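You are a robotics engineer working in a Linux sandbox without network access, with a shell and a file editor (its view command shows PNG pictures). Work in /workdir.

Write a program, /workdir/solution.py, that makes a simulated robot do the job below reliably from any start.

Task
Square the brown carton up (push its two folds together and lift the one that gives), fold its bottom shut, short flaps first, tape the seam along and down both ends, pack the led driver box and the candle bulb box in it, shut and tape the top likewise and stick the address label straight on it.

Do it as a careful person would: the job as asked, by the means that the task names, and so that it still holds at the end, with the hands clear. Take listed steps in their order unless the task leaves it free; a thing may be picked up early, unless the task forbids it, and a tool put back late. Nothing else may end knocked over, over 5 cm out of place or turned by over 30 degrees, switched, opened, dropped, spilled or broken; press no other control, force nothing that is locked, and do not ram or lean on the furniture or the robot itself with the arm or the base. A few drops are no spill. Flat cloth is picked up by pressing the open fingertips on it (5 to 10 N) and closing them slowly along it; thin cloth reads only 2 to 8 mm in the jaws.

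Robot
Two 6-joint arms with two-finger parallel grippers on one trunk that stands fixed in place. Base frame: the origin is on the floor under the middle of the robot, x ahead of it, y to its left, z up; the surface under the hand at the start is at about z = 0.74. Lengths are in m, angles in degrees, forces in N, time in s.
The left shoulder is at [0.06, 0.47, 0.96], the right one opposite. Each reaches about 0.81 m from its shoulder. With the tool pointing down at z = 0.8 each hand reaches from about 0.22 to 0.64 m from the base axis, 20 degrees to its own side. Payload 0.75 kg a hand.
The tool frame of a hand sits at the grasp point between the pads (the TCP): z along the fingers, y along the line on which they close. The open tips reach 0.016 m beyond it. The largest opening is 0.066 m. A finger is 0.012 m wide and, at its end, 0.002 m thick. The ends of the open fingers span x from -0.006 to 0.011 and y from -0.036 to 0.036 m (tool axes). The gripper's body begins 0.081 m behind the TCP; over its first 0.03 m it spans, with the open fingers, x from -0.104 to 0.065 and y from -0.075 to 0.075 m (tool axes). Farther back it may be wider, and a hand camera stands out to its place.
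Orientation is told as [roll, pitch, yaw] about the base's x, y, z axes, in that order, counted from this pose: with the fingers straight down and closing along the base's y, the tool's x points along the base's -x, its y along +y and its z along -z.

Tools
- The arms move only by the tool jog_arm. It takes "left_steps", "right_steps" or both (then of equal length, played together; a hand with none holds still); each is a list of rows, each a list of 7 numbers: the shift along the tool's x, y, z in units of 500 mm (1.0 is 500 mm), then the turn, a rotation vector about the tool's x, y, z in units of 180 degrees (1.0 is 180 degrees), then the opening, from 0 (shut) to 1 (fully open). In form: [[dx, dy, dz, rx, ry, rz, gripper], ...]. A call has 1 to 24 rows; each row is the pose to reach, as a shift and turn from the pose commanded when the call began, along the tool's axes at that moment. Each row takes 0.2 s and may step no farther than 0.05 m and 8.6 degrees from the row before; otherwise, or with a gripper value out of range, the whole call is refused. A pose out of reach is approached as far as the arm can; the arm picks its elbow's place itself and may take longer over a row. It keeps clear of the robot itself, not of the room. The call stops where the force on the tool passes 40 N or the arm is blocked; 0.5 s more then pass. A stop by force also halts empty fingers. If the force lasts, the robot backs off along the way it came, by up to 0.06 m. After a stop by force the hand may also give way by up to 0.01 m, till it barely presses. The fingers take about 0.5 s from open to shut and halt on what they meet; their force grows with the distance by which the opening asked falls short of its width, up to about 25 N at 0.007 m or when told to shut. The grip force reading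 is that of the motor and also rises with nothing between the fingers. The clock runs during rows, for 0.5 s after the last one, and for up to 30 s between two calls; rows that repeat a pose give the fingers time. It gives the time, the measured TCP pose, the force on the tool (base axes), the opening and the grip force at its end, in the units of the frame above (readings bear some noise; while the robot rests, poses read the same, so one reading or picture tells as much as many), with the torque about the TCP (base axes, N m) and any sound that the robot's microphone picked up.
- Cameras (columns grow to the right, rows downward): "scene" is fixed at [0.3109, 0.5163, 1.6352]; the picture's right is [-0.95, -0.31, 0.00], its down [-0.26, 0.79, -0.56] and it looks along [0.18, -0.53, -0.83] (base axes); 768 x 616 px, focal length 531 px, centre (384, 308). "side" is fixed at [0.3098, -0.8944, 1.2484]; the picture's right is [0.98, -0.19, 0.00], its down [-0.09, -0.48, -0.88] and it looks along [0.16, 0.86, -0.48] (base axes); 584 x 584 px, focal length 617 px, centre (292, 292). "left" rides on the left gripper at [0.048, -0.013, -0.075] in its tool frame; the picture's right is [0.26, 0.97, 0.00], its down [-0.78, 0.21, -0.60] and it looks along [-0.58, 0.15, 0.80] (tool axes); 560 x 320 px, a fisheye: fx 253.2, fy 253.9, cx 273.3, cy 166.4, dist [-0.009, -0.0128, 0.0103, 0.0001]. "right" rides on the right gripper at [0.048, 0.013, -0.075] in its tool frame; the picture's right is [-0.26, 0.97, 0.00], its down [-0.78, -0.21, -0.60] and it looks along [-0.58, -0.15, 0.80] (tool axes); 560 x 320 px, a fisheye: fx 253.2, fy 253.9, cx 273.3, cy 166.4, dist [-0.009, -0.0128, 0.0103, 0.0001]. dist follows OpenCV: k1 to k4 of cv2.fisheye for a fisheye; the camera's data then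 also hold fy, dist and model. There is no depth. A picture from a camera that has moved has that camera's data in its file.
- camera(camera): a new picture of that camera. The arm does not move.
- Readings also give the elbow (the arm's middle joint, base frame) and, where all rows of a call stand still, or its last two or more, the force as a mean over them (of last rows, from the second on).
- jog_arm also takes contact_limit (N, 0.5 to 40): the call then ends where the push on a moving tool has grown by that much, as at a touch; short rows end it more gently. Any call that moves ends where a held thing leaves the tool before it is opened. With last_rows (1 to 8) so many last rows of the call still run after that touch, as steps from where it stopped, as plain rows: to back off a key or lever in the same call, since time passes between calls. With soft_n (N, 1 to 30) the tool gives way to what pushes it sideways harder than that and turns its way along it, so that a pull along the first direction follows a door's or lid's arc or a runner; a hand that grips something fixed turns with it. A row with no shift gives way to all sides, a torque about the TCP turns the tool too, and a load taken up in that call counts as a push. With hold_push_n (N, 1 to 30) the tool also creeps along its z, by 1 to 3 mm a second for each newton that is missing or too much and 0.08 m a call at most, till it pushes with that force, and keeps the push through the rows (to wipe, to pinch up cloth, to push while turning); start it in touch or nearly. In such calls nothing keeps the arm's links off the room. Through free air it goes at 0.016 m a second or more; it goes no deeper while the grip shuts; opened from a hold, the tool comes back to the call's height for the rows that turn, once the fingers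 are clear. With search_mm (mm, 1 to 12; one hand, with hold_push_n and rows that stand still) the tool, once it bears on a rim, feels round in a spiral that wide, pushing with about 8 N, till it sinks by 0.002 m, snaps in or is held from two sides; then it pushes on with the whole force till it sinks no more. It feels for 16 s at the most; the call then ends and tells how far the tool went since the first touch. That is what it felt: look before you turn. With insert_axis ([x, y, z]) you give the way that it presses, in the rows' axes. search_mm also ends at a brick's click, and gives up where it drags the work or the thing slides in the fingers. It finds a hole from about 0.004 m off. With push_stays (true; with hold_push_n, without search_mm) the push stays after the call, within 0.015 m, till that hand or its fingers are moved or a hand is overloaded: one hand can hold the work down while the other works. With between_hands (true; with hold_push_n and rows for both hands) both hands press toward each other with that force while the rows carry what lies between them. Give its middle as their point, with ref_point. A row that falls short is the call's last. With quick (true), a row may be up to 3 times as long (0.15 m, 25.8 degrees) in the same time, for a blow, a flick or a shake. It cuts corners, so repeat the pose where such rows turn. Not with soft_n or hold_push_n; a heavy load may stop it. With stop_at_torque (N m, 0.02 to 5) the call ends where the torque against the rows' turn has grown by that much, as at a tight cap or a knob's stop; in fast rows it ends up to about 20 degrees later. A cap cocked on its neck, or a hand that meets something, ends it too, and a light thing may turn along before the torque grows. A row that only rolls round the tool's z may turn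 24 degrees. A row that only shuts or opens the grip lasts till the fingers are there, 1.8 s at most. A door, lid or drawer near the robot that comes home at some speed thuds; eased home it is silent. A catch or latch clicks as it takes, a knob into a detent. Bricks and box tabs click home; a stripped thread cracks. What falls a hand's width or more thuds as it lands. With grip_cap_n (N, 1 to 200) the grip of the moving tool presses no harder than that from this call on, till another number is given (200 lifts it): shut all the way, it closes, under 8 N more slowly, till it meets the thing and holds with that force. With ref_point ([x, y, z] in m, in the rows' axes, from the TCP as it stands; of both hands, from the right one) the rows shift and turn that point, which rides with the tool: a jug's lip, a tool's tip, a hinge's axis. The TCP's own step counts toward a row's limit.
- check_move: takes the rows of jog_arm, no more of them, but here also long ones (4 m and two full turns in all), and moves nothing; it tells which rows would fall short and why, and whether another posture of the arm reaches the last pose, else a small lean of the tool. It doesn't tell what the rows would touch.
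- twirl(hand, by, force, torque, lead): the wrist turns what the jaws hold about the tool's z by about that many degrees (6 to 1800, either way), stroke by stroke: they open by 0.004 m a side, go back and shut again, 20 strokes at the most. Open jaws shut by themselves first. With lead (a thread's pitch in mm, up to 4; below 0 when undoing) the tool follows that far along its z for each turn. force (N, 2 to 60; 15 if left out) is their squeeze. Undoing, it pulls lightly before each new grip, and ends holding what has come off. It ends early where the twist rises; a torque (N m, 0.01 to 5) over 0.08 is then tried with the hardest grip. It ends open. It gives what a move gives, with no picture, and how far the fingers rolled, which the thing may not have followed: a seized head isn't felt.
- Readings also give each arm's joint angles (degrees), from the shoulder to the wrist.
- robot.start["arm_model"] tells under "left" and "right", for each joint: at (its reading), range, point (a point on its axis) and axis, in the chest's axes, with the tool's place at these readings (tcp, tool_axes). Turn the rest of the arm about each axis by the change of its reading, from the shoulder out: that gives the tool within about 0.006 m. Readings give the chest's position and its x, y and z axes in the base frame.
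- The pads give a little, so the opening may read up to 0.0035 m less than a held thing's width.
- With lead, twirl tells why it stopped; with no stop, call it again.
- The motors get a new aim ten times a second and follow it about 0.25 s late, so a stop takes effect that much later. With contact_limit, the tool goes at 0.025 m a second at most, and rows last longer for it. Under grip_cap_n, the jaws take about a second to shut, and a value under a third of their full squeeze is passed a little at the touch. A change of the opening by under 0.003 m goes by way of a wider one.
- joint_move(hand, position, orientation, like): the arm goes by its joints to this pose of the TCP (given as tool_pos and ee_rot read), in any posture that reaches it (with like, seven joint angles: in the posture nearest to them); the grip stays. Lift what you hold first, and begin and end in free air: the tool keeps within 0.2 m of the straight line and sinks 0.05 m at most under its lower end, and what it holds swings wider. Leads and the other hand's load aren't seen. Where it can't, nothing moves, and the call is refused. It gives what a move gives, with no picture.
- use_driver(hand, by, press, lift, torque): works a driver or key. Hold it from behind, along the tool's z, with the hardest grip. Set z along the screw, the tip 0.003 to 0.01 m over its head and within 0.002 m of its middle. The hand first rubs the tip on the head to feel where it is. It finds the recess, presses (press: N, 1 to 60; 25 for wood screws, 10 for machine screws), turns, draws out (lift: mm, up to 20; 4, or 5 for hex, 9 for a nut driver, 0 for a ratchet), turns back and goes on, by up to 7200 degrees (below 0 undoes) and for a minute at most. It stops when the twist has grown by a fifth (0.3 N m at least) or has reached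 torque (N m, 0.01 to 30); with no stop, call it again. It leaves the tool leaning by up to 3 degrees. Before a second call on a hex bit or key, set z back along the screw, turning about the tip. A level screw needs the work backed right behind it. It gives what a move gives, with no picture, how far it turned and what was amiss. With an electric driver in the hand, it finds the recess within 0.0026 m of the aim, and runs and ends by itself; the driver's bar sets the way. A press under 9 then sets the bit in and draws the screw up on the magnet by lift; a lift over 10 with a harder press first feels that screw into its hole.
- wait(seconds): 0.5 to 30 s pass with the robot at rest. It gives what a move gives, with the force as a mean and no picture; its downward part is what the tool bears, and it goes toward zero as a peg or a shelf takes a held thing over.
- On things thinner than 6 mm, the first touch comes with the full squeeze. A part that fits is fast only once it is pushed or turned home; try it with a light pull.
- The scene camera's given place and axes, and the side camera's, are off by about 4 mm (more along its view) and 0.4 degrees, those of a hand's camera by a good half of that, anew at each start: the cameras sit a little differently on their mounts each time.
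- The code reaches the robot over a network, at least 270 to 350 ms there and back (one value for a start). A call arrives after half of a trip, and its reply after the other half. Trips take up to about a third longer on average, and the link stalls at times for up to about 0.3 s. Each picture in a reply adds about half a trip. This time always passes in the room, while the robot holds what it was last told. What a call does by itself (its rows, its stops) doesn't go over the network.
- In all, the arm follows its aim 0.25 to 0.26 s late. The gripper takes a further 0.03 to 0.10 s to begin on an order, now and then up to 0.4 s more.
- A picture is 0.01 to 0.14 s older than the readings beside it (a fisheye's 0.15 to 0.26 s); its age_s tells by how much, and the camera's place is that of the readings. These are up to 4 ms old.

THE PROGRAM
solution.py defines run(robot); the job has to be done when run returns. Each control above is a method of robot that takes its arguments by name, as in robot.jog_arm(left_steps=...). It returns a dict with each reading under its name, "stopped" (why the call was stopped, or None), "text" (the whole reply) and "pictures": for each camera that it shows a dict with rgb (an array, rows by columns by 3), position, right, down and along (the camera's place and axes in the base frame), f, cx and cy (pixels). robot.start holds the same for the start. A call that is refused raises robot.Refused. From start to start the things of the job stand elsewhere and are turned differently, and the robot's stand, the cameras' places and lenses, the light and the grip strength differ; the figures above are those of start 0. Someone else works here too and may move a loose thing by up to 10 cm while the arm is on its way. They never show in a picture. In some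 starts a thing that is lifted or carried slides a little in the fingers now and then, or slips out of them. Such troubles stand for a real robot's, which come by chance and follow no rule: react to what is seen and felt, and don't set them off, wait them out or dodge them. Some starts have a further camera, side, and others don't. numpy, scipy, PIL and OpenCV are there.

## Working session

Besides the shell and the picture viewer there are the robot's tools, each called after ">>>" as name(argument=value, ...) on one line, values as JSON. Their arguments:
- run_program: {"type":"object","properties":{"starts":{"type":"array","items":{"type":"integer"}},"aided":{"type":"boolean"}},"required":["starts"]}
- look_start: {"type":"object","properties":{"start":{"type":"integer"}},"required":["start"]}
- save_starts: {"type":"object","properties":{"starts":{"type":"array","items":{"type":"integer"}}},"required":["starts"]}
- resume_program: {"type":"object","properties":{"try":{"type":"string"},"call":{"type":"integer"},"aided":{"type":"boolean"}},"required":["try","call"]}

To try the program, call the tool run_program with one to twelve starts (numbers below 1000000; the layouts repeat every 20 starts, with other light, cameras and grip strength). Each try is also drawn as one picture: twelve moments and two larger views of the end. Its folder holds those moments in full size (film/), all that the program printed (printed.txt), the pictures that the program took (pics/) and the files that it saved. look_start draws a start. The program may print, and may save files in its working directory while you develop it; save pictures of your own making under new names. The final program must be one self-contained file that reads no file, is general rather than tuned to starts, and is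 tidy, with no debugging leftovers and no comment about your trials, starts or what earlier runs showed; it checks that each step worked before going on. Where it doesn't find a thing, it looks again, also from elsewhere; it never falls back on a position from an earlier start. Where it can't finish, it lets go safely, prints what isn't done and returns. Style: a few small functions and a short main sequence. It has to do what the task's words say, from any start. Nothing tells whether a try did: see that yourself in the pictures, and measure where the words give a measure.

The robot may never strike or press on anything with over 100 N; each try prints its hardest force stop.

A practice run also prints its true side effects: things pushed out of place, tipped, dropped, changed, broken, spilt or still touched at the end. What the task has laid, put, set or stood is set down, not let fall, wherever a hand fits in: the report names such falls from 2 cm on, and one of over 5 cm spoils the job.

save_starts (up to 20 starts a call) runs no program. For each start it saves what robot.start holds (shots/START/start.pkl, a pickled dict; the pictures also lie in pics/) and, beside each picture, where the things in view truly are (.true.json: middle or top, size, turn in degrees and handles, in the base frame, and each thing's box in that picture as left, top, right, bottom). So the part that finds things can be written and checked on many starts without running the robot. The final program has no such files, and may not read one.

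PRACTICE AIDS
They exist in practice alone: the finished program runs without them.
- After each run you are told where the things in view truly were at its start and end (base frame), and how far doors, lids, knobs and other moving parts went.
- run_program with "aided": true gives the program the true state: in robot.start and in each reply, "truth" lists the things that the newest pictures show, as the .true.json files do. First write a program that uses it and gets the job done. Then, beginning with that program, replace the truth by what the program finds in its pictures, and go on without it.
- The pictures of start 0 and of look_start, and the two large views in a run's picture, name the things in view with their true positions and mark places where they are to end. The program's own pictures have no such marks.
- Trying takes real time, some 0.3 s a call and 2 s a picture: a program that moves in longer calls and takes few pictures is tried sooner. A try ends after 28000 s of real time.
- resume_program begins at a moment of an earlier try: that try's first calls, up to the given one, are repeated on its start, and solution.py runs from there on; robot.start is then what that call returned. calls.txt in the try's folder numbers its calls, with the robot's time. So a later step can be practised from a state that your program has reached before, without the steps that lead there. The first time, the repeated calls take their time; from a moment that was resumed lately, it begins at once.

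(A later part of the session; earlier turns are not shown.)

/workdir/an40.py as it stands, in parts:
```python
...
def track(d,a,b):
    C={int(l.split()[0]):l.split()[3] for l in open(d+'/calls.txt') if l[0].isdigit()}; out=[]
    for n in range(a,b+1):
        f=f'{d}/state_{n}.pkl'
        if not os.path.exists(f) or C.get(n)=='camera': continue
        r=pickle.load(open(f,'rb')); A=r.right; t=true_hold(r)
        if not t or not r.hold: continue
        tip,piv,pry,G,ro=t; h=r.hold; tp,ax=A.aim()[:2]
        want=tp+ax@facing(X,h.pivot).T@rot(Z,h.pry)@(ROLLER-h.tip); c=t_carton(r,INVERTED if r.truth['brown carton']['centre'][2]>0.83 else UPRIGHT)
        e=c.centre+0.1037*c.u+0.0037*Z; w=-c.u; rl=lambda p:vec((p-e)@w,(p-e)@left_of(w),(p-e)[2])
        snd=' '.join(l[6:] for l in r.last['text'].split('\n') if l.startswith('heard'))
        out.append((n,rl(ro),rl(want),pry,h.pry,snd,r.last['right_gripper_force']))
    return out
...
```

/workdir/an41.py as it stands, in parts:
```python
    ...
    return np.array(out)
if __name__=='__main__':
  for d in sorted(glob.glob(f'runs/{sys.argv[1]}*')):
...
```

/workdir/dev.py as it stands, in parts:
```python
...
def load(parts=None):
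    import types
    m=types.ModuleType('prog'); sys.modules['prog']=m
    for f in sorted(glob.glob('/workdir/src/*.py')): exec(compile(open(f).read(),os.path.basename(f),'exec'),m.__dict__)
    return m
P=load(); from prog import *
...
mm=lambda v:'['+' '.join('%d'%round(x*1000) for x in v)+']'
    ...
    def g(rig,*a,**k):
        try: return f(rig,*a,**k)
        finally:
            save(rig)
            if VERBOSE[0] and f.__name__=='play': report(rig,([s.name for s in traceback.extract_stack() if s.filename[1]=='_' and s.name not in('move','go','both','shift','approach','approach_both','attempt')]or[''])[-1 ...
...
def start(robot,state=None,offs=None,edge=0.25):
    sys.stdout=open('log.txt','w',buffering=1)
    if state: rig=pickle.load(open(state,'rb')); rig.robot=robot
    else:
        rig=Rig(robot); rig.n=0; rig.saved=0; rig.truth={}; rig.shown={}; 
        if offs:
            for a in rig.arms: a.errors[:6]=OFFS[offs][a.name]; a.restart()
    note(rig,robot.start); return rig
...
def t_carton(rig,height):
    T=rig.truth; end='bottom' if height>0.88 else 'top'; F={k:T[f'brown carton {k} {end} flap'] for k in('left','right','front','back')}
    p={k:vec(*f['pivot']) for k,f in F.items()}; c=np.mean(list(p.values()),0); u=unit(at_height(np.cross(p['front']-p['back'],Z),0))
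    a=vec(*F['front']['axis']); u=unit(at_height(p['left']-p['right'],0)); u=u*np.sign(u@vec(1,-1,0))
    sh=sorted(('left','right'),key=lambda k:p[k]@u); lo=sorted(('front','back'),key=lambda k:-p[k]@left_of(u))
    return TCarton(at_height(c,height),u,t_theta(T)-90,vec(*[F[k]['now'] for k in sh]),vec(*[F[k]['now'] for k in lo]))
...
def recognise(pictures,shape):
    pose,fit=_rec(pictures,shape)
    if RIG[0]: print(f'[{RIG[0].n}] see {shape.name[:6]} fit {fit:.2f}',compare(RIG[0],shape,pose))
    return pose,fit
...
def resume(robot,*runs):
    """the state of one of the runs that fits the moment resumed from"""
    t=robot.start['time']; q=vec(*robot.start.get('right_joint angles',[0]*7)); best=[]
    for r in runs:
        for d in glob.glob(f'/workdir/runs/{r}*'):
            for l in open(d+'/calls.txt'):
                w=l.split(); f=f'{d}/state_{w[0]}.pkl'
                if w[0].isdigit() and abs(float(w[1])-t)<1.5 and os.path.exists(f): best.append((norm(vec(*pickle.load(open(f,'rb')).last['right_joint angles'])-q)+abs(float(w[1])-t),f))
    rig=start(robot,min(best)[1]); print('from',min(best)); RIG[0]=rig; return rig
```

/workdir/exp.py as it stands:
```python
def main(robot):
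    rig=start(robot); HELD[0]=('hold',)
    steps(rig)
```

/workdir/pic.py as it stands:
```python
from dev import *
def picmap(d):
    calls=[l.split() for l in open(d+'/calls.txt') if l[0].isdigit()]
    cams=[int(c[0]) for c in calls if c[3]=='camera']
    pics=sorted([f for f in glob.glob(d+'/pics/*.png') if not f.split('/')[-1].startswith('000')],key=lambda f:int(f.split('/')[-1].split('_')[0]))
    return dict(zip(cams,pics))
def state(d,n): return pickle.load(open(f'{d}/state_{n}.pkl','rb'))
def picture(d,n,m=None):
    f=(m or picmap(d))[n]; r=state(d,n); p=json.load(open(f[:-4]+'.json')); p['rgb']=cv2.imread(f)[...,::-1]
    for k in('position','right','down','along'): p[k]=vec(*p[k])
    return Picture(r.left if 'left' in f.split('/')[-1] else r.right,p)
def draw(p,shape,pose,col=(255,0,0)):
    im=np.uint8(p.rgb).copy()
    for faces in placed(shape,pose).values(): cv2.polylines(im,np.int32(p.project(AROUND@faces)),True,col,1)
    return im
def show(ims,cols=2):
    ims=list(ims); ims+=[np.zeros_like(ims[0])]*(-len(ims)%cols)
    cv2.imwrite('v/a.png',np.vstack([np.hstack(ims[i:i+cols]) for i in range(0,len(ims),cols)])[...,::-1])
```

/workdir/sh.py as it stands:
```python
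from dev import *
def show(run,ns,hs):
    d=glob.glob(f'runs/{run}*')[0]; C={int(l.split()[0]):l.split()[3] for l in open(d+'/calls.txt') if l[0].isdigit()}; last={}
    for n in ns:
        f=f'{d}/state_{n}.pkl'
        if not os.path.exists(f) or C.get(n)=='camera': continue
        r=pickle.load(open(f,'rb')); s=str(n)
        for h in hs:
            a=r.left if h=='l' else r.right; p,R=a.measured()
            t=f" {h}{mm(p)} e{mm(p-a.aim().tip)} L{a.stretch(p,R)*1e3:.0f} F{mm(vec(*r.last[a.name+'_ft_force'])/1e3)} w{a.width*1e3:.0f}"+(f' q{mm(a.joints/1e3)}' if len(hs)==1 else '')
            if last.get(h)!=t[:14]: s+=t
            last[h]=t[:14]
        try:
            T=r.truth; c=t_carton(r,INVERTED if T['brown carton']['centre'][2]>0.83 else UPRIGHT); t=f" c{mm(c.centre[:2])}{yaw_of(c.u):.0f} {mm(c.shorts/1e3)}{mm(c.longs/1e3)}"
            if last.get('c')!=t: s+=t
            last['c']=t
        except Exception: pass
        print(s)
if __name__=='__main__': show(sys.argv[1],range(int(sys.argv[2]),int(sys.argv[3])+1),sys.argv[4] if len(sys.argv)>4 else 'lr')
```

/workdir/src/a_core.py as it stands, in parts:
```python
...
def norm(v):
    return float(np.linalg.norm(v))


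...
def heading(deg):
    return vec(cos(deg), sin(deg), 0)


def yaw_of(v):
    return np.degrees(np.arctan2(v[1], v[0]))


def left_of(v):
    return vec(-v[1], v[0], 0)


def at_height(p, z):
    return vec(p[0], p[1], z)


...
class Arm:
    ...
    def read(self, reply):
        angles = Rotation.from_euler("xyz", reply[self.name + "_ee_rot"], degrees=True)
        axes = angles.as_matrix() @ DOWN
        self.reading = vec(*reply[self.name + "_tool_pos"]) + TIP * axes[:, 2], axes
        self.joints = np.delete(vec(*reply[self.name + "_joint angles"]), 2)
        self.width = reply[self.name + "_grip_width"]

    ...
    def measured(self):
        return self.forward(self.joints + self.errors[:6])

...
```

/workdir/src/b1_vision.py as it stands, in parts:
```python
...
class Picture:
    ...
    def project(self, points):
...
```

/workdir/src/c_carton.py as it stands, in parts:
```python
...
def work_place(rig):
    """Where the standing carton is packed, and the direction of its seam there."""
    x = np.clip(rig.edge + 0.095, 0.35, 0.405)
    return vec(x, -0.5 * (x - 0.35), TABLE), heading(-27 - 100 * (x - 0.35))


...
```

```bash
cd /workdir && cat > t.py <<'E'
from pic import *
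import re
for d,ns in (('088_start29',range(207,211)),('088_start32',range(229,233)),('088_start33',range(184,189)),('088_start25',range(202,207))):
    d='runs/'+d
    for n in ns:
        try: r=state(d,n)
        except Exception: continue
        c=r.tr.get('brown carton'); 
        print(d[-2:],n,mm(r.left.measured()[0]),mm(r.right.measured()[0]),c and (c['centre'],c['size'],c['yaw'],c['tilt'],c['foot_top_z']),[(k[13:],v['now'],v['pivot']) for k,v in r.tr.items() if k.endswith('wall') and 'now' in v])
E
python3 t.py | cut -c1-330
```

```text
29 207 [398 223 812] [387 -47 814] None [('left wall', 81.3, [0.396, 0.181, 0.882]), ('right wall', 81.3, [0.388, 0.002, 0.743]), ('back wall', 98.7, [0.387, -0.019, 0.882])]
29 208 [394 180 814] [377 -4 823] None [('left wall', 48.3, [0.391, 0.147, 0.875]), ('right wall', 48.3, [0.381, 0.012, 0.812]), ('back wall', 131.7, [0.374, -0.04, 0.942])]
29 209 [401 190 812] [377 -4 823] None [('left wall', 50.6, [0.4, 0.155, 0.871]), ('right wall', 50.6, [0.394, 0.02, 0.795]), ('back wall', 129.4, [0.391, -0.038, 0.922])]
29 210 [399 227 841] [376 -2 824] None [('right wall', 68.0, [0.392, 0.041, 0.743]), ('left wall', 68.0, [0.399, 0.189, 0.874]), ('back wall', 112.0, [0.389, -0.011, 0.873])]
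32 229 [446 228 813] [418 -43 815] ([0.431, 0.108, 0.742], [0.2, 0.101, 0.004], -97.0, 0, [0.74, 0.743]) [('left wall', 82.1, [0.44, 0.189, 0.882]), ('right wall', 82.1, [0.419, 0.009, 0.743]), ('back wall', 97.9, [0.416, -0.01, 0.882])]
32 230 [436 181 815] [409 2 824] ([0.426, 0.11, 0.779], [0.2, 0.101, 0.004], -99.0, 21, [0.74, 0.817]) [('left wall', 44.6, [0.43, 0.147, 0.872]), ('right wall', 44.6, [0.412, 0.019, 0.817]), ('back wall', 135.4, [0.402, -0.037, 0.945])]
32 231 [446 195 813] [410 3 824] ([0.437, 0.122, 0.768], [0.2, 0.101, 0.004], -96.0, 16, [0.74, 0.797]) [('left wall', 48.9, [0.441, 0.159, 0.87]), ('right wall', 48.9, [0.426, 0.027, 0.797]), ('back wall', 131.1, [0.419, -0.033, 0.923])]
32 232 [445 230 842] [408 4 824] ([0.438, 0.149, 0.742], [0.2, 0.101, 0.004], -96.0, 0, [0.74, 0.743]) [('right wall', 66.9, [0.427, 0.05, 0.743]), ('left wall', 66.9, [0.443, 0.194, 0.873]), ('back wall', 113.1, [0.422, -0.005, 0.872])]
33 184 [399 249 813] [382 -20 811] ([0.393, 0.125, 0.742], [0.2, 0.101, 0.004], -93.0, 0, [0.74, 0.743]) [('right wall', 80.8, [0.389, 0.025, 0.743]), ('left wall', 80.8, [0.397, 0.203, 0.882]), ('back wall', 99.2, [0.388, 0.003, 0.882])]
33 185 [406 226 814] [388 9 821] ([0.402, 0.131, 0.742], [0.2, 0.101, 0.004], -92.0, 0, [0.74, 0.743]) [('left wall', 81.1, [0.405, 0.209, 0.882]), ('right wall', 81.1, [0.398, 0.031, 0.743]), ('back wall', 99.0, [0.397, 0.01, 0.882])]
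33 186 [365 125 895] [365 -82 899] ([0.288, 0.022, 0.893], [0.2, 0.101, 0.004], -91.0, 91, [0.84, 0.946]) [('left wall', 91.7, [0.433, 0.123, 0.893]), ('right wall', 91.7, [0.287, -0.078, 0.89]), ('back wall', 88.3, [0.427, -0.077, 0.888])]
33 187 [368 123 864] [369 -83 870] ([0.291, 0.021, 0.862], [0.2, 0.101, 0.004], -91.0, 90, [0.811, 0.914]) [('left wall', 91.8, [0.436, 0.122, 0.863]), ('right wall', 91.8, [0.291, -0.079, 0.861]), ('back wall', 88.2, [0.431, -0.078, 0.861])]
33 188 [366 150 863] [365 -111 862] ([0.29, 0.022, 0.861], [0.2, 0.101, 0.004], -91.0, 90, [0.811, 0.912]) [('left wall', 90.0, [0.433, 0.121, 0.861]), ('right wall', 90.0, [0.29, -0.078, 0.861]), ('back wall', 90.0, [0.43, -0.079, 0.861])]
25 202 [397 248 813] [379 -22 812] ([0.391, 0.123, 0.742], [0.2, 0.101, 0.004], -94.0, 0, [0.74, 0.743]) [('right wall', 80.8, [0.385, 0.023, 0.743]), ('left wall', 80.8, [0.396, 0.201, 0.882]), ('back wall', 99.2, [0.384, 0.001, 0.882])]
25 203 [404 228 814] [386 7 821] ([0.399, 0.13, 0.742], [0.2, 0.101, 0.004], -93.0, 0, [0.74, 0.743]) [('left wall', 82.1, [0.404, 0.21, 0.882]), ('right wall', 82.0, [0.393, 0.03, 0.743]), ('back wall', 98.0, [0.392, 0.011, 0.882])]
25 204 [367 127 895] [364 -84 898] ([0.295, 0.021, 0.898], [0.2, 0.101, 0.004], -93.0, 91, [0.847, 0.95]) [('left wall', 93.8, [0.442, 0.123, 0.897]), ('right wall', 93.8, [0.292, -0.079, 0.897]), ('back wall', 86.2, [0.432, -0.077, 0.895])]
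25 205 [370 125 863] [369 -86 865] ([0.299, 0.019, 0.865], [0.2, 0.101, 0.004], -92.0, 90, [0.814, 0.916]) [('left wall', 92.9, [0.444, 0.122, 0.865]), ('right wall', 92.8, [0.297, -0.081, 0.864]), ('back wall', 87.2, [0.437, -0.078, 0.864])]
25 206 [365 150 862] [364 -111 862] ([0.292, 0.022, 0.861], [0.2, 0.101, 0.004], -91.0, 90, [0.811, 0.912]) [('left wall', 89.7, [0.436, 0.118, 0.861]), ('right wall', 89.7, [0.291, -0.078, 0.861]), ('back wall', 90.3, [0.431, -0.082, 0.861])]
```

```bash
cd /workdir && python3 sh.py 088_start28 274 300 r | cut -c1-170; echo; python3 sh.py 088_start38 303 314 r| cut -c1-170; echo;  python3 sh.py 088_start38 427 436 r| cut -c1-170; python3 sh.py 088_start33 299 312 r| cut -c1-170
```

```text
275 r[305 -150 958] e[-1 -1 -3] L218 F[0 1 3] w50 q[40 -6 149 -40 -38 4] c[342 -34]-19 [104 101][91 91]
276 r[313 -133 864] e[2 2 3] L227 F[-2 -3 3] w50 q[42 21 147 -27 -60 -14]
277 r[325 -105 867] e[5 0 6] L254 F[-9 -19 7] w50 q[44 22 141 -24 -56 -13] c[347 -36]-19 [104 101][91 91]
280 r[315 -60 815] e[-1 5 5] L309 F[-8 -16 4] w50 q[63 25 129 20 -28 146] c[348 12]-28 [0 0][1 0]
281 r[318 -61 798] e[1 4 6] L311 F[-9 -18 5] w50 q[62 28 129 18 -31 148] c[351 10]-29 [0 0][1 0]
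282 r[304 -88 797] e[-1 1 1] L283 F[3 4 -6] w50 q[62 26 135 17 -33 150] c[337 3]-27 [0 0][1 0]
283 r[304 -93 801] e[0 0 0] L277 F[3 6 -7] w50 q[62 25 136 16 -34 151]
284 r[304 -92 802] e[0 1 1] L277 F[3 6 -6] w50 q[62 25 136 16 -34 151]
285
286 r[304 -93 802] e[1 0 1] L277 F[3 5 -6] w50 q[62 24 136 16 -34 151]
287 r[305 -90 809] e[1 3 8] L277 F[0 2 -5] w53 q[62 24 136 16 -34 151]
288 r[282 -115 843] e[0 3 9] L242 F[2 4 -6] w53 q[64 13 144 19 -32 149]
289 r[278 -119 1068] e[-4 -2 8] L327 F[0 2 -4] w53 q[64 -21 125 151 -20 12]
290 r[290 -233 1106] e[-2 -5 8] L351 F[1 1 -5] w66 q[23 -30 120 42 64 115]
291 r[290 -234 1107] e[-2 -7 9] L351 F[-1 1 -4] w66 q[22 -30 120 42 64 115]
292 r[290 -229 1101] e[-2 -2 3] L353 F[-4 -2 -3] w66 q[24 -29 120 40 64 118]
295 r[287 -191 1096] e[0 1 -2] L359 F[-3 -4 -2] w66 q[34 -26 118 36 56 125]
300 r[317 -38 966] e[0 1 1] L439 F[-3 -6 -2] w0 q[58 10 98 3 45 -98]

304 r[301 -142 959] e[0 0 -2] L215 F[0 1 4] w50 q[48 -6 150 -28 -38 -8] c[348 -33]-23 [103 103][91 91]
305 r[310 -125 865] e[3 3 4] L224 F[-2 -3 5] w50 q[49 20 148 -18 -62 -20]
306 r[324 -97 870] e[4 3 9] L253 F[-8 -17 7] w50 q[52 22 142 -16 -59 -19] c[354 -32]-24 [103 103][91 91]
309 r[314 -60 817] e[-2 6 7] L309 F[-8 -14 3] w50 q[64 24 130 17 -31 142] c[397 -21]-90 [0 1][1 0]
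310 r[316 -61 798] e[0 5 6] L311 F[-9 -17 6] w50 q[64 28 130 16 -34 145] c[398 -22]-93 [0 1][1 0]
311 r[309 -65 799] e[4 24 3] L303 F[0 4 -9] w50 q[65 27 131 14 -35 145] c[392 -24]-82 [0 1][1 0]
312 r[310 -67 804] e[0 0 0] L300 F[1 5 -6] w50 q[64 26 132 14 -36 146] c[389 -27]-74 [0 1][1 0]
313
314

429 r[285 -115 936] e[-1 -1 -2] L245 F[1 1 4] w50 q[61 -5 144 5 -20 -25] c[341 -9]-28 [94 89][53 48]
430 r[293 -94 826] e[-2 2 17] L254 F[-2 -3 4] w50 q[62 22 142 1 -46 -19]
431 r[309 -72 831] e[3 1 23] L279 F[-10 -19 9] w50 q[61 24 136 2 -44 -20] c[344 -9]-28 [94 88][53 48]
432 r[329 -45 831] e[5 1 23] L316 F[-7 -15 7] w50 q[54 27 129 -23 -40 -9] c[350 24]-17 [94 88][53 48]
433 r[313 -72 823] e[-2 -2 14] L288 F[3 6 -6] w50 q[53 25 135 -24 -43 -10] c[345 22]-16 [94 88][53 47]
434 r[307 -101 974] e[0 -2 15] L284 F[1 0 -3] w50 q[50 -6 136 -63 -19 32]
435 r[371 -148 1007] e[0 0 0] L304 F[1 1 -1] w66 q[47 -11 131 -98 -3 76]
436
301 r[305 -137 960] e[0 0 -1] L221 F[0 0 4] w50 q[46 -5 149 -27 -39 -2] c[351 -28]-22 [103 103][91 91]
302 r[312 -122 864] e[1 1 3] L229 F[-3 -4 4] w50 q[48 21 147 -17 -63 -14]
303 r[329 -94 869] e[6 0 8] L259 F[-9 -19 7] w50 q[50 22 141 -15 -58 -13] c[358 -27]-23 [103 103][91 91]
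306 r[317 -61 817] e[0 5 7] L309 F[-8 -16 4] w50 q[63 24 130 19 -31 148] c[397 -20]-85 [0 0][1 0]
307 r[318 -61 798] e[2 5 6] L312 F[-8 -16 5] w50 q[63 28 130 18 -34 150] c[399 -20]-88 [0 0][1 0]
308 r[305 -86 797] e[0 3 1] L285 F[2 4 -7] w50 q[63 25 135 16 -36 152] c[391 -26]-65 [0 0][1 0]
309 r[278 -141 979] e[1 2 -1] L239 F[-1 1 -5] w50 q[60 -17 145 33 -12 131]
310 r[301 -217 1097] e[2 1 -1] L359 F[0 0 -4] w66 q[27 -26 119 40 58 120]
```

```bash
cd /workdir && cat dry.py; python3 - <<'E'
import pickle,numpy as np
L=pickle.load(open('LAY.pkl','rb'))
for k in sorted(L):
    T=L[k]; 
    if k==0: print(type(T), list(T)[:20] if hasattr(T,'keys') else T)
E
```

```text
"""run exp.py against ideal kinematics with ideal things"""
import re,tempfile
from dev import *
import dev
from scipy.spatial.transform import Rotation as Rot
src=open('/workdir/exp.py').read(); m=None
BODY=np.array([[0,0,0],[-.035,.075,-.097],[-.035,-.075,-.097],[.025,.075,-.097],[.025,-.075,-.097],[.065,0.02,-.095],[.065,-0.02,-.095],[-.11,.02,-.094],[-.11,-.02,-.094],[-.11,0,-.146],[0,0,-.2]])
class Fake:
    class Refused(Exception): pass
    def __init__(s):
        if m: r=pickle.load(open(m.group(1),'rb')); s.start=dict(r.last,truth=list(r.truth.values())); s.arms={a.name:a for a in r.arms}
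        else:
            s.start=pickle.load(open('/workdir/shots/10/start.pkl','rb')); s.start['truth']=json.load(open('/workdir/shots/10/pics/000_scene.true.json'))['things']; s.arms={h:Arm(h,s.start) for h in('left','right')}
        s.st=dict(s.start); s.sent={h:a.sent for h,a in s.arms.items()}; s.n=0; s.rows=0
    def out(s,**k): return dict(s.st,stopped=None,text='time\nheard: rip'+', snap'*('cut_tape' in [f.name for f in traceback.extract_stack()]),**k)
    def put(s,h,p,R):
        s.sent[h]=(p,R)
    def sync(s):
        rig=sys._getframe(2).f_locals['self']
        for a in rig.arms:
            q=a.planned-a.errors[:6]; p,R=a.forward(q); s.st[a.name+'_tool_pos']=list(p-TIP*R[:,2]); s.st[a.name+'_joint angles']=list(np.insert(q,2,0))
            s.st[a.name+'_ee_rot']=list(Rot.from_matrix(R@DOWN).as_euler('xyz',degrees=True))
    def jog_arm(s,**k):
        B={h:[s.sent[h]]*24 for h in s.sent}; w=sys._getframe(1); names=[f.name for f in traceback.extract_stack() if f.filename[1]=='_' and f.filename[0]!='a']; tag=names[-1] if names else ''
        for h in('left','right'):
            p0,R0=s.sent[h]; p0=p0-TIP*R0[:,2]; last=(p0,R0); L=[]
            for r in k.get(h+'_steps',[]):
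                p,R=p0+R0@vec(*r[:3])*.5,R0@rot(vec(*r[3:6]),180)
                if norm(p-last[0])>0.05 or norm(turn_between(R,last[1]))>8.6: print('DRY: row too long',h,tag)
                s.sent[h]=(p+TIP*R[:,2],R); last=(p,R); L.append(s.sent[h]); s.rows+=1
            if L: B[h]=L; s.st[h+'_grip_width']=0.022 if 'tape_seam' in names else 0.05 if 'box' in tag else 0.0 if 'label' in tag else 0.005
        n=len(k.get('left_steps') or k['right_steps']); pts={h:np.array([p+BODY@R.T for p,R in B[h][:n]]) for h in B}
        d=np.linalg.norm(pts['left'][:,1:,None]-pts['right'][:,None,1:],axis=-1).min()
        if d<0.035: print('DRY: hands near %.3f'%d,tag)
        rg=sys._getframe(1).f_locals['self']
        if rg.right.load[1]>2 and 'swing' in [f.name for f in traceback.extract_stack()]:
            G=np.array([p+(np.array([[.19,-.03,.015],[.09,.03,.015],[-.1,0,.015]])@facing(X,36))@R.T for p,R in B['right'][:n]]).reshape(-1,3)
            for name,bad in (('low',G[:,2]<0.85),('carton',(np.linalg.norm(G[:,:2]-work_place(rg)[0][:2],axis=1)<0.12)&(G[:,2]<0.94)),('leaflet',(G[:,0]>0.62+(G[:,2]-0.74)*0.5)&(G[:,1]>-0.12)&(G[:,2]<1.04)),('left',np.linalg.norm(G[:,None]-pts['left'][-1],axis=2).min(1)<0.07)):
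                if bad.any(): print('DRY: gun',name,mm(G[bad][0]),tag)
        for h in B:
            if h+'_steps' not in k: continue
            Q=pts[h][:,1:].reshape(-1,3)
            if Q[:,2].min()<0.755: print('DRY: body low',h,mm(Q[Q[:,2].argmin()]),tag)
            bad=Q[(Q[:,0]<0.187)&(Q[:,2]<0.85)]
            if len(bad): print('DRY: platform',h,mm(bad[0]),tag)
            bad=Q[(Q[:,0]>0.62+(Q[:,2]-0.74)*0.7)&(Q[:,1]>-0.1)]
            if len(bad): print('DRY: leaflet',h,mm(bad[0]),tag)
        s.sync(); return s.out()
    def joint_move(s,**k):
        R=Rot.from_euler('xyz',k['orientation'],degrees=True).as_matrix()@DOWN; s.sent[k['hand']]=(vec(*k['position'])+TIP*R[:,2],R); s.sync(); return s.out()
    def wait(s,seconds): return s.out()
    def camera(s,camera): return s.out(pictures={camera:{'rgb':0}})
def ideal(T,edge):
    """perception that returns what each step expects"""
    th=lambda n:Thing(vec(*T[n]['centre']),heading(T[n]['yaw']))
    def survey(rig): rig.edge=edge; rest(rig,*rig.arms); rig.places.update({b.name:th(b.name).centre for b in BOXES}); rig.todo=[2,33,85,85]
    def carton(rig,h,*a):
        who=sys._getframe(1).f_code.co_name; p,u=work_place(rig)
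        if who=='fold_bottom_shorts': p,u=vec(p[0]+0.015,0.02,0),-Y
        elif h>0.88: p,u=taping_place(rig)
        p,u=getattr(rig,'moved',(p,u))
        c=Carton(at_height(p,h),u,a[0],[]); rig.places['carton']=at_height(p,TABLE); P.look(rig,rig.arms,c.centre-0.03*Z,(75,50,.56,0)); return c
    mv=P.move_carton
    def move(rig,c,p,u): mv(rig,c,p,u); rig.moved=p,u
    P.move_carton=move; P.photograph=lambda rig,arm:None; P.find_carton=carton
    goal=lambda rig:vec(np.clip(rig.edge + 0.1, 0.365, 0.41), 0.04, TABLE)
    def flat(rig,arms): P.look(rig,arms,goal(rig),(62,54,.54,0)); return Thing(goal(rig),-Y)
    def tube(rig): t=Tube(goal(rig)+0.07*Y,-Y,rig.todo.pop(0)); P.look(rig,rig.arms,t.centre+0.05*Z,(68,50,.56,0)); return t
    def thing(rig,shape,height,view,enough=0):
        t=th({'tape gun':'blue tape gun'}.get(shape.name,shape.name))
        if shape in BOXES and norm(rig.places[shape.name]-t.centre)>0.004: t=Thing(rig.places[shape.name],Y)
        P.look(rig,[rig.right],t.centre,view); return t
    P.refine=lambda pictures,shape,pose,*a:(vec(-45,-12,float(os.environ.get('PIV',36)),0,0),1); P.find_flat=flat; P.find_tube=tube; P.find_thing=thing; P.confirm=lambda rig,arm,shape,t:t
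    P.STEPS[:]=[(s[0],[{'survey':survey,'calibrate':lambda rig:0}.get(s[1][0].__name__,s[1][0]),*s[1][1:]],*[c for c in s[2:] if c[0] is not P.check_label]) for s in P.STEPS]
    P.tint=lambda *a:vec(1); P.sample=lambda *a:vec(1); P.photograph=lambda rig,arm:type('P',(),dict(evidence=lambda s,c:0,project=lambda s,c:0))()
    if os.path.exists('/workdir/dry_more.py'): exec(open('/workdir/dry_more.py').read(),globals())
os.chdir(tempfile.mkdtemp()); so=sys.stdout; dev.save=lambda rig:0
LAY=int(sys.argv[1]); L=pickle.load(open('/workdir/LAY.pkl','rb'))[LAY]; ideal(L,L['edge'])
_sw=Rig.swing
def sw(rig,paths):
    _sw(rig,paths)
    if len(sys.argv)>2: print('  swing',traceback.extract_stack()[-3].name,*[a.name[0]+str(a.planned.round().astype(int).tolist()) for a in paths])
Rig.swing=sw
_pl=Rig.play
def pl(rig,tracks,**k):
    names=[f.name for f in traceback.extract_stack() if f.filename[1]=='_']
    if 'swing' not in names:
        for a,t in tracks.items():
            Q=np.array([a.planned]+[x[0] for x in t]); m=min((Q-LOW).min(),(HIGH-Q).min()); st=max(a.stretch(*a.forward(q)) for q in Q)
            if abs(Q[:,4]).min()<10 or m<8 or st>0.585: print('DRY:',[n for n in names if n not in('move','go','both','g')][-2:],a.name,'q4 %.0f margin %.0f stretch %.3f'%(abs(Q[:,4]).min(),m,st),Q[0].round().astype(int).tolist(),Q[-1].round().astype(int).tolist())
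    _pl(rig,tracks,**k)
Rig.play=pl
F=Fake()
try: rig=start(F); steps(rig); err='ok'
except Exception: err=traceback.format_exc()[-900:]
sys.stdout=so; L=open('log.txt').read().split('\n')
L=[l[:200] for l in L if l.startswith(('DRY','FAILED')) and re.search(os.environ.get('G',''),l) or l[:1].islower() or (len(sys.argv)>2 and 'swing' in l and not l.startswith('['))]
print('\n'.join(l for i,l in enumerate(L) if l not in L[max(i-3,0):i]),err,F.rows,'rows')
<class 'dict'> ['brown carton', 'led driver box', 'brown carton inside', 'candle bulb box', 'address label', 'brown carton left top flap', 'brown carton left wall', 'brown carton front top flap', 'brown carton left bottom flap', 'label feeder', 'brown carton front bottom flap', 'brown carton back top flap', 'brown carton back wall', 'brown carton back bottom flap', 'red banana plug', 'carton leaflet', 'red patch lead', 'blue banana plug', 'blue tape gun', 'yellow banana plug']
```

```bash
cd /workdir && python3 - <<'E'
from dev import *
L=pickle.load(open('LAY.pkl','rb'))
class R: pass
def corners(c,u,a,b): return np.array([c+s*a*u+t*b*left_of(u) for s,t in((1,1),(1,-1),(-1,-1),(-1,1))])
def dist(A,B):
    pa=(AROUND@A); pb=(AROUND@B); return np.linalg.norm(pa[:,None]-pb[None],axis=2).min()
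for k in sorted(L):
    T=L[k]; r=R(); r.edge=T['edge']; f=T['label feeder']; l=T['address label']; p,u=work_place(r)
    F=corners(at_height(vec(*f['centre']),TABLE),heading(f['yaw']),f['size'][0]/2,f['size'][1]/2)
    Lb=corners(at_height(vec(*l['centre']),TABLE),heading(l['yaw']),l['size'][0]/2,l['size'][1]/2)
    print(k,'edge %.3f'%r.edge,'place',mm(p[:2]),'%.0f'%yaw_of(u),'label',mm(l['centre'][:2]),l['yaw'],'gap feeder %.0f label %.0f'%tuple(1e3*dist(corners(p,u,.104,.074),Q) for Q in(F,Lb)),'gun',mm(T['blue tape gun']['centre'][:2]),T['blue tape gun']['yaw'])
E
```

```text
0 edge 0.295 place [390 -20] -31 label [589 -224] -106.0 gap feeder 123 label 107 gun [740 -448] -2.0
1 edge 0.195 place [350 0] -27 label [612 -301] -93.0 gap feeder 214 label 209 gun [710 -464] -7.0
2 edge 0.245 place [350 0] -27 label [527 -281] -105.0 gap feeder 144 label 137 gun [758 -496] -20.0
3 edge 0.245 place [350 0] -27 label [600 -233] -93.0 gap feeder 170 label 157 gun [615 -450] -1.0
4 edge 0.245 place [350 0] -27 label [588 -107] -117.0 gap feeder 124 label 100 gun [613 -334] 5.0
5 edge 0.195 place [350 0] -27 label [568 -345] -96.0 gap feeder 214 label 216 gun [665 -523] 2.0
6 edge 0.245 place [350 0] -27 label [565 -196] -97.0 gap feeder 125 label 110 gun [622 -375] -11.0
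7 edge 0.245 place [350 0] -27 label [614 -154] -95.0 gap feeder 148 label 134 gun [771 -424] -25.0
8 edge 0.245 place [350 0] -27 label [576 -324] -79.0 gap feeder 200 label 212 gun [621 -516] -4.0
9 edge 0.245 place [350 0] -27 label [607 -171] -110.0 gap feeder 162 label 142 gun [611 -350] 0.0
10 edge 0.245 place [350 0] -27 label [622 -304] -84.0 gap feeder 220 label 220 gun [660 -474] -3
11 edge 0.245 place [350 0] -27 label [602 -194] -62.0 gap feeder 141 label 145 gun [676 -379] 1.0
12 edge 0.295 place [390 -20] -31 label [663 -159] -88.0 gap feeder 141 label 133 gun [660 -474] -3
13 edge 0.245 place [350 0] -27 label [559 -155] -116.0 gap feeder 119 label 95 gun [656 -383] -1.0
14 edge 0.195 place [350 0] -27 label [571 -113] -95.0 gap feeder 91 label 77 gun [692 -297] -5.0
15 edge 0.245 place [350 0] -27 label [532 -101] -124.0 gap feeder 64 label 43 gun [660 -474] -3
16 edge 0.245 place [350 0] -27 label [558 -114] -97.0 gap feeder 82 label 67 gun [705 -303] -10.0
17 edge 0.295 place [390 -20] -31 label [636 -142] -96.0 gap feeder 114 label 102 gun [682 -373] -11.0
18 edge 0.245 place [350 0] -27 label [556 -91] -66.0 gap feeder 54 label 56 gun [761 -328] 21.0Traceback (most recent call last):
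  File "<stdin>", line 8, in <module>
KeyError: 'label feeder'
```

```bash
cd /workdir && python3 sh.py 088_start29 502 515 l | cut -c1-170; echo; python3 sh.py 088_start28 371 382 l| cut -c1-170; grep -h "joints allow" -r runs/088_start29/calls.txt | head -3; python3 - <<'E'
import pickle
s=pickle.load(open('/workdir/shots/10/start.pkl','rb'))
for j in s['arm_model']['left']['joints'] if 'joints' in s['arm_model']['left'] else s['arm_model']['left']: print(j)
E
```

```text
503 l[173 37 936] e[-2 -2 0] L452 F[0 6 0] w66 q[86 15 95 157 -67 -21] c[337 -10]-25 [0 0][-3 -2]
504 l[172 39 875] e[-3 0 0] L432 F[0 -1 3] w66 q[86 20 101 154 -58 -16]
505 l[241 3 843] e[-4 -3 0] L518 F[-4 9 3] w66 q[71 37 74 175 -72 -42] c[338 -12]-25 [85 97][-3 -2]
506 l[241 3 840] e[3 -5 18] L519 F[-2 6 8] w66 q[71 38 73 175 -72 -42] c[338 -12]-25 [89 97][-3 0]
507 l[237 0 843] e[0 -8 22] L520 F[-5 4 9] w0 q[72 38 73 175 -72 -42] c[342 -14]-25 [58 97][-3 0]
508 l[228 -1 842] e[-10 -9 20] L519 F[-8 10 5] w52 q[72 38 73 176 -73 -42] c[358 -27]-24 [55 97][-3 -1]
509 l[238 1 888] e[2 -3 17] L531 F[1 -2 -4] w53 q[72 35 69 175 -80 -42] c[358 -27]-24 [47 97][-3 -1]
510 l[224 8 1078] e[-11 5 18] L562 F[0 -1 -3] w53 q[73 22 55 174 -95 -44]
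511 l[223 7 1080] e[-12 4 20] L563 F[0 0 -3] w53 q[74 22 55 174 -95 -44] c[357 -28]-26 [47 98][-4 -12]
512 l[223 8 1081] e[-12 5 21] L563 F[1 -2 -2] w53 q[74 21 55 174 -95 -44] c[356 -28]-26 [47 58][-4 -10]
513
515 l[379 73 1312] e[0 0 0] L443 F[6 -4 2] w66 q[50 -12 97 56 -1 96]

372 l[172 50 936] e[-2 -3 0] L437 F[-1 6 -1] w66 q[86 13 98 156 -63 -16] c[333 -6]-28 [0 0][-3 -3]
373 l[171 51 876] e[-2 -1 0] L416 F[-1 0 4] w66 q[86 18 104 153 -54 -11]
374 l[239 13 845] e[-2 -3 2] L506 F[-5 8 4] w66 q[71 35 78 174 -68 -38] c[332 -6]-27 [85 97][-3 -3]
375 l[239 12 840] e[4 -7 18] L510 F[-1 3 14] w66 q[71 36 76 175 -69 -38] c[332 -6]-27 [92 97][-3 0]
376 l[238 14 833] e[2 -5 11] L511 F[-2 3 4] w4 q[71 37 76 175 -69 -37] c[335 -10]-27 [172 97][-3 0]
377 l[239 13 832] e[4 -6 10] L511 F[0 -1 3] w66 q[71 37 76 175 -69 -38] c[336 -10]-26 [111 98][-3 0]
378 l[230 18 860] e[2 -4 9] L509 F[4 -10 -3] w66 q[72 34 77 175 -72 -38] c[337 -10]-27 [94 98][-3 -1]
379 l[224 19 945] e[-4 -4 8] L532 F[1 -3 -3] w66 q[72 29 68 175 -85 -39] c[338 -10]-26 [94 98][-3 -1]
380 l[509 -21 1051] e[0 0 0] L487 F[5 -8 -5] w46 q[47 24 84 95 -2 39] c[338 -10]-27 [94 99][-3 -1]
381 l[356 117 971] e[-1 1 -1] L435 F[9 -3 -3] w46 q[23 22 99 71 81 64]
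382 l[356 118 892] e[-1 2 0] L424 F[0 0 4] w46 q[23 31 102 74 77 52] c[338 -11]-26 [94 99][-3 -1]
at
range
point
axis
slides
tcp
tool_axes
```

```bash
cd /workdir && awk '/== 17 /{p=1} p' runs/088_start32/log.txt | cut -c1-130; python3 sh.py 088_start32 642 650 r | cut -c1-130;  cat > t.py <<'E'
from pic import *
d='runs/088_start32'; m=picmap(d); ns=[n for n in m if 636<n<=642]; print(ns)
r=state(d,642); print(r.truth['address label'],r.truth['label feeder'])
ims=[]
for n in ns[-2:]:
    p=picture(d,n,m); pose,fit=P.recognise([p],LABEL); print(pose,fit); ims+=[np.uint8(p.rgb),draw(p,LABEL,pose)]
show(ims)
E
python3 t.py; grep -h "see addres" runs/08[78]_start*/log.txt | awk '{print $5, $7,$8,$9,$11,$12,$13}' | sort -n | head -70 | column -c 160
```

```text
[626] == 17 stick the label on  t=1688
[630] see carton fit 0.86 true [388, 120, 20, -3, 95, 90, 90, 90] err [-4, -4, 1] ang [2, 90, 90, 90, 90]
[633] see carton fit 0.71 true [388, 120, 20, -3, 95, 90, 90, 90] err [-1, -4, 1] ang [-2, 90, 90, 90, 91]
[638] see carton fit 0.84 true [388, 120, 20, -3, 95, 90, 90, 90] err [0, -5, 1] ang [1, 90, 90, 87, 93]
[642] see addres fit 0.75 true [663, -159, -88] err [-4, 1, 0]
stick the label on: the jaws caught the feeder
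[657] see carton fit 0.78 true [388, 120, 20, -3, 95, 90, 90, 90] err [-1, -4, 2] ang [-1, 90, 90, 90, 90]
    label fit 0.00 [0 0 0] 0.0
stick the label on: the label is not on the carton
[666] see carton fit 0.79 true [388, 120, 20, -3, 95, 90, 90, 90] err [-2, -4, 1] ang [-1, 90, 90, 90, 90]
[668] see addres fit 0.61 true [654, -161, -89] err [-3, 2, 1]
[706] see carton fit 0.75 true [388, 120, 21, -3, 95, 90, 90, 90] err [-1, -4, 1] ang [-1, 90, 90, 90, 90]
    label fit 0.67 [-2 -6 0] -1.7
DONE t=1914
645 r[579 -160 910] e[-1 0 -2] L444 F[0 0 2] w30 q[42 32 97 -98 38 -150] c[388 120]20 [95 90][90 90]
646 r[580 -158 814] e[0 2 2] L447 F[-6 -6 5] w30 q[42 45 96 -112 42 -131]
647 r[616 -159 813] e[1 0 1] L474 F[-8 -6 4] w30 q[39 48 88 -111 39 -136]
648 r[617 -158 816] e[2 1 4] L475 F[-12 -7 9] w3 q[39 48 88 -111 39 -136]
649
650
[637, 638, 642]
{'name': 'address label', 'centre': [0.663, -0.159, 0.815], 'size': [0.076, 0.114, 0.0], 'yaw': -88.0, 'tilt': 0, 'foot_top_z': [0.814, 0.816]} {'name': 'label feeder', 'centre': [0.689, -0.158, 0.777], 'size': [0.12, 0.118, 0.075], 'yaw': -88.0, 'tilt': 0, 'foot_top_z': [0.74, 0.815]}
[ 657.7985 -163.9133  272.1742] 0.9340659340659341
[ 658.9335 -157.6454  272.0143] 0.7522935779816514bash: column: command not found
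```

View /workdir/v/a.png

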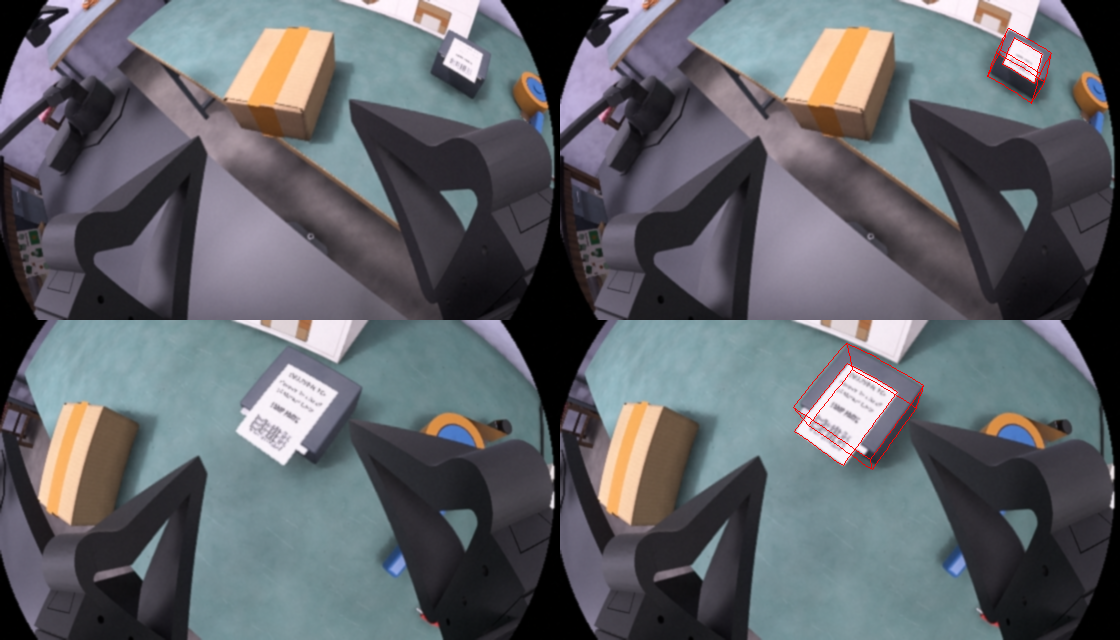

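```bash
cd /workdir && cat > t.py <<'E'
from pic import *
import re
for d in sorted(glob.glob('runs/08[5-8]_start*')):
    L=open(d+'/log.txt').read()
    if 'stick the label on  t' not in L: continue
    L=L[L.index('stick the label on  t'):]
    for n in map(int,re.findall(r'\[(\d+)\] see addres',L)):
        l=state(d,n).truth['address label']; al=left_of(heading(l['yaw']))
        for k in range(n,n+12):
            try: r=state(d,k)
            except Exception: continue
            if r.right.grip==0:
                p=r.right.measured()[0]-vec(*l['centre']); print(d[5:8],d[14:],k,'w%.1f'%(r.right.width*1e3),'in %.0f side %.0f up %.0f'%(1e3*(p@al+0.057),1e3*p@left_of(al),1e3*p[2]),'g',r.last['right_gripper_force']); break
E
python3 t.py;  grep -h "see addres" runs/08[78]_start*/log.txt | awk '{print $5, $11,$12,$13}' | sort -n | head -70 | tr '\n' ';'
```

```text
085 0 470 w3.2 in 12 side 3 up 1 g 24.9
085 0 490 w2.9 in 12 side 2 up 1 g 24.8
085 7 599 w1.5 in 12 side 2 up 7 g 33.1
087 1 543 w3.0 in 9 side 2 up -0 g 20.2
087 15 545 w2.9 in 15 side 5 up 3 g 28.8
087 3 499 w0.0 in 19 side -0 up 5 g 32.8
087 7 540 w1.3 in 14 side 4 up 6 g 33.4
088 22 516 w1.9 in 14 side 3 up 3 g 33.5
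088 25 633 w0.3 in 18 side -0 up 5 g 24.3
088 26 567 w0.1 in 18 side 1 up 7 g 33.1
088 28 511 w1.7 in 20 side 3 up 3 g 25.4
088 29 673 w2.7 in 13 side 3 up 2 g 32.9
088 30 556 w0.0 in 13 side -4 up 8 g 32.7
088 31 518 w0.0 in 21 side 4 up 10 g 33.2
088 32 648 w3.1 in 11 side 3 up 1 g 29.4
088 32 674 w2.3 in 12 side 3 up 4 g 29.0
088 33 525 w2.2 in 16 side 5 up 5 g 25.0
088 38 536 w0.0 in 19 side 2 up 9 g 32.8
0.55 [6, 4, 2];0.59 [-2, -2, 0];0.61 [-3, 2, 1];0.64 [0, 0, 1];0.65 [-1, 0, 0];0.65 [4, -2, 1];0.66 [-1, 2, 1];0.67 [0, 0, 0];0.67 [6, -2, 1];0.68 [0, -5, 0];0.69 [-1, 1, 1];0.70 [-2, 2, 1];0.70 [0, 1, -1];0.71 [0, 0, -1];0.71 [0, 2, 0];0.72 [-1, 3, 1];0.72 [4, 0, -1];0.74 [-3, -4, 1];0.74 [0, 0, 0];0.74 [4, 1, -2];0.75 [-3, -3, 1];0.75 [-4, 1, 0];0.76 [0, 0, 0];0.76 [3, -1, 0];0.76 [3, 2, 1];0.77 [-4, 2, 0];0.78 [-1, 1, 0];0.79 [-4, 0, 2];0.79 [2, 1, -1];0.79 [3, 1, 0];0.79 [3, 1, 0];0.80 [-1, -5, 1];0.80 [-1, 4, -1];0.80 [-4, 1, -1];0.80 [-5, 0, -1];0.80 [0, 0, -1];0.80 [0, 0, 0];0.80 [2, 2, 1];0.81 [-1, -5, 1];0.81 [-4, -1, 0];0.82 [-1, 1, 0];0.82 [1, 3, 0];0.82 [1, 3, 0];0.83 [-1, -2, 0];0.83 [2, -1, 0];0.83 [2, -1, 1];0.84 [-1, -2, 0];0.84 [-4, -1, 0];
```

```bash
cd /workdir && awk '/== 2 /{p=1} /== 3 /{p=0} p' runs/088_start30/log.txt | cut -c1-130; python3 sh.py 088_start30 68 76 r | cut -c1-130; python3 - <<'E'
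from pic import *
for n in (70,71,72,74):
    r=state('runs/088_start30',n); print(n,r.truth['candle bulb box'],r.last['right_ft_force'])
E
```

```text
[62] == 2 make room at the candle bulb box  t=164
[64] see candle fit 0.99 true [453, -313, 69] err [-2, -3, 1]
[66] see led dr fit 0.97 true [322, -378, 89] err [-2, -3, 0]
[70] confirm fit 1.00 true [453, -313, 69] err [-2, -4, 1]
  STOPPED 71 jog_arm stopped in row 6 (right hand): the force on the tool changed by as much as was asked; the commanded pose now 
make room at the candle bulb box: stopped in row 6 (right hand): the force on the tool changed by as much as was asked; the comman
  anchor 80 right
[81] see candle fit 0.99 true [444, -254, 75] err [-3, -5, 1]
[83] see led dr fit 0.94 true [322, -378, 89] err [-2, -3, 0]
[87] confirm fit 1.00 true [444, -254, 75] err [-3, -4, 1]
[99] see candle fit 0.98 true [417, -383, 89] err [-1, -3, 0]
68 r[452 -314 918] e[0 2 0] L455 F[-5 -2 1] w66 q[21 15 94 2 70 -46] c[439 143]10 [0 0][0 0]
69 r[450 -315 818] e[-1 1 0] L425 F[2 1 3] w66 q[21 24 102 2 54 -47]
71 r[451 -318 779] e[0 0 0] L419 F[0 0 5] w66 q[21 28 104 2 47 -48]
72
73 r[451 -318 780] e[0 0 1] L419 F[0 0 3] w66 q[21 28 104 2 47 -48]
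74
75 r[453 -317 781] e[2 1 2] L420 F[-1 0 -4] w66 q[21 28 103 2 48 -48]
76 r[456 -316 836] e[6 2 7] L428 F[1 0 -5] w66 q[21 22 101 2 55 -48]
70 {'name': 'candle bulb box', 'centre': [0.453, -0.313, 0.76], 'size': [0.135, 0.05, 0.04], 'yaw': 69.0, 'tilt': 0, 'foot_top_z': [0.74, 0.78]} [1.5, 0.9, 3.2]
71 {'name': 'candle bulb box', 'centre': [0.443, -0.254, 0.76], 'size': [0.135, 0.05, 0.04], 'yaw': 75.0, 'tilt': 0, 'foot_top_z': [0.74, 0.78]} [0.5, -0.4, 5.1]
72 {'name': 'candle bulb box', 'centre': [0.443, -0.254, 0.76], 'size': [0.135, 0.05, 0.04], 'yaw': 75.0, 'tilt': 0, 'foot_top_z': [0.74, 0.78]} [-0.5, 0.2, 4.4]
74 {'name': 'candle bulb box', 'centre': [0.443, -0.254, 0.76], 'size': [0.135, 0.05, 0.04], 'yaw': 75.0, 'tilt': 0, 'foot_top_z': [0.74, 0.78]} [0.0, 1.4, 2.8]
```

```bash
cd /workdir && cat > tp2.py <<'E'
import sys,glob,re,cv2,numpy as np,json
from pic import *
def ends(d):
    m=picmap(d); out=[]; L=open(d+'/log.txt').read()
    for n in map(int,re.findall(r'\[(\d+)\] == (?:9|16) ',L)):
        r=state(d,n); h=INVERTED if r.truth['brown carton']['centre'][2]>0.83 else UPRIGHT; c=t_carton(r,h)
        for k,s in ((n-1,-1),(n,1)):
            p=picture(d,k,m); g=np.moveaxis(np.mgrid[0.05:-0.08:-0.001,-0.08:0.08:0.001],0,2)
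            up=g[...,:1]; pts=c.centre+0.0037*Z+s*0.104*c.u+g[...,1:]*left_of(c.u)+np.minimum(up,0)*Z-np.maximum(up,0)*s*c.u
            px=np.float32(p.project(pts)); out.append(cv2.remap(np.uint8(p.rgb),px[...,0],px[...,1],cv2.INTER_LINEAR))
    return out
if __name__=='__main__':
    ims=[]
    for r in sys.argv[1:]:
        for d in sorted(glob.glob(f'runs/{r}')):
            e=ends(d); e+=[np.zeros((130,160,3),np.uint8)]*(4-len(e)); im=np.hstack(e[:4]); cv2.putText(im,d.split('start')[1],(2,14),0,0.5,(255,0,0),2); ims.append(im)
    show(ims)
E
python3 tp2.py '088_start*'
```

```text
(no output)
```

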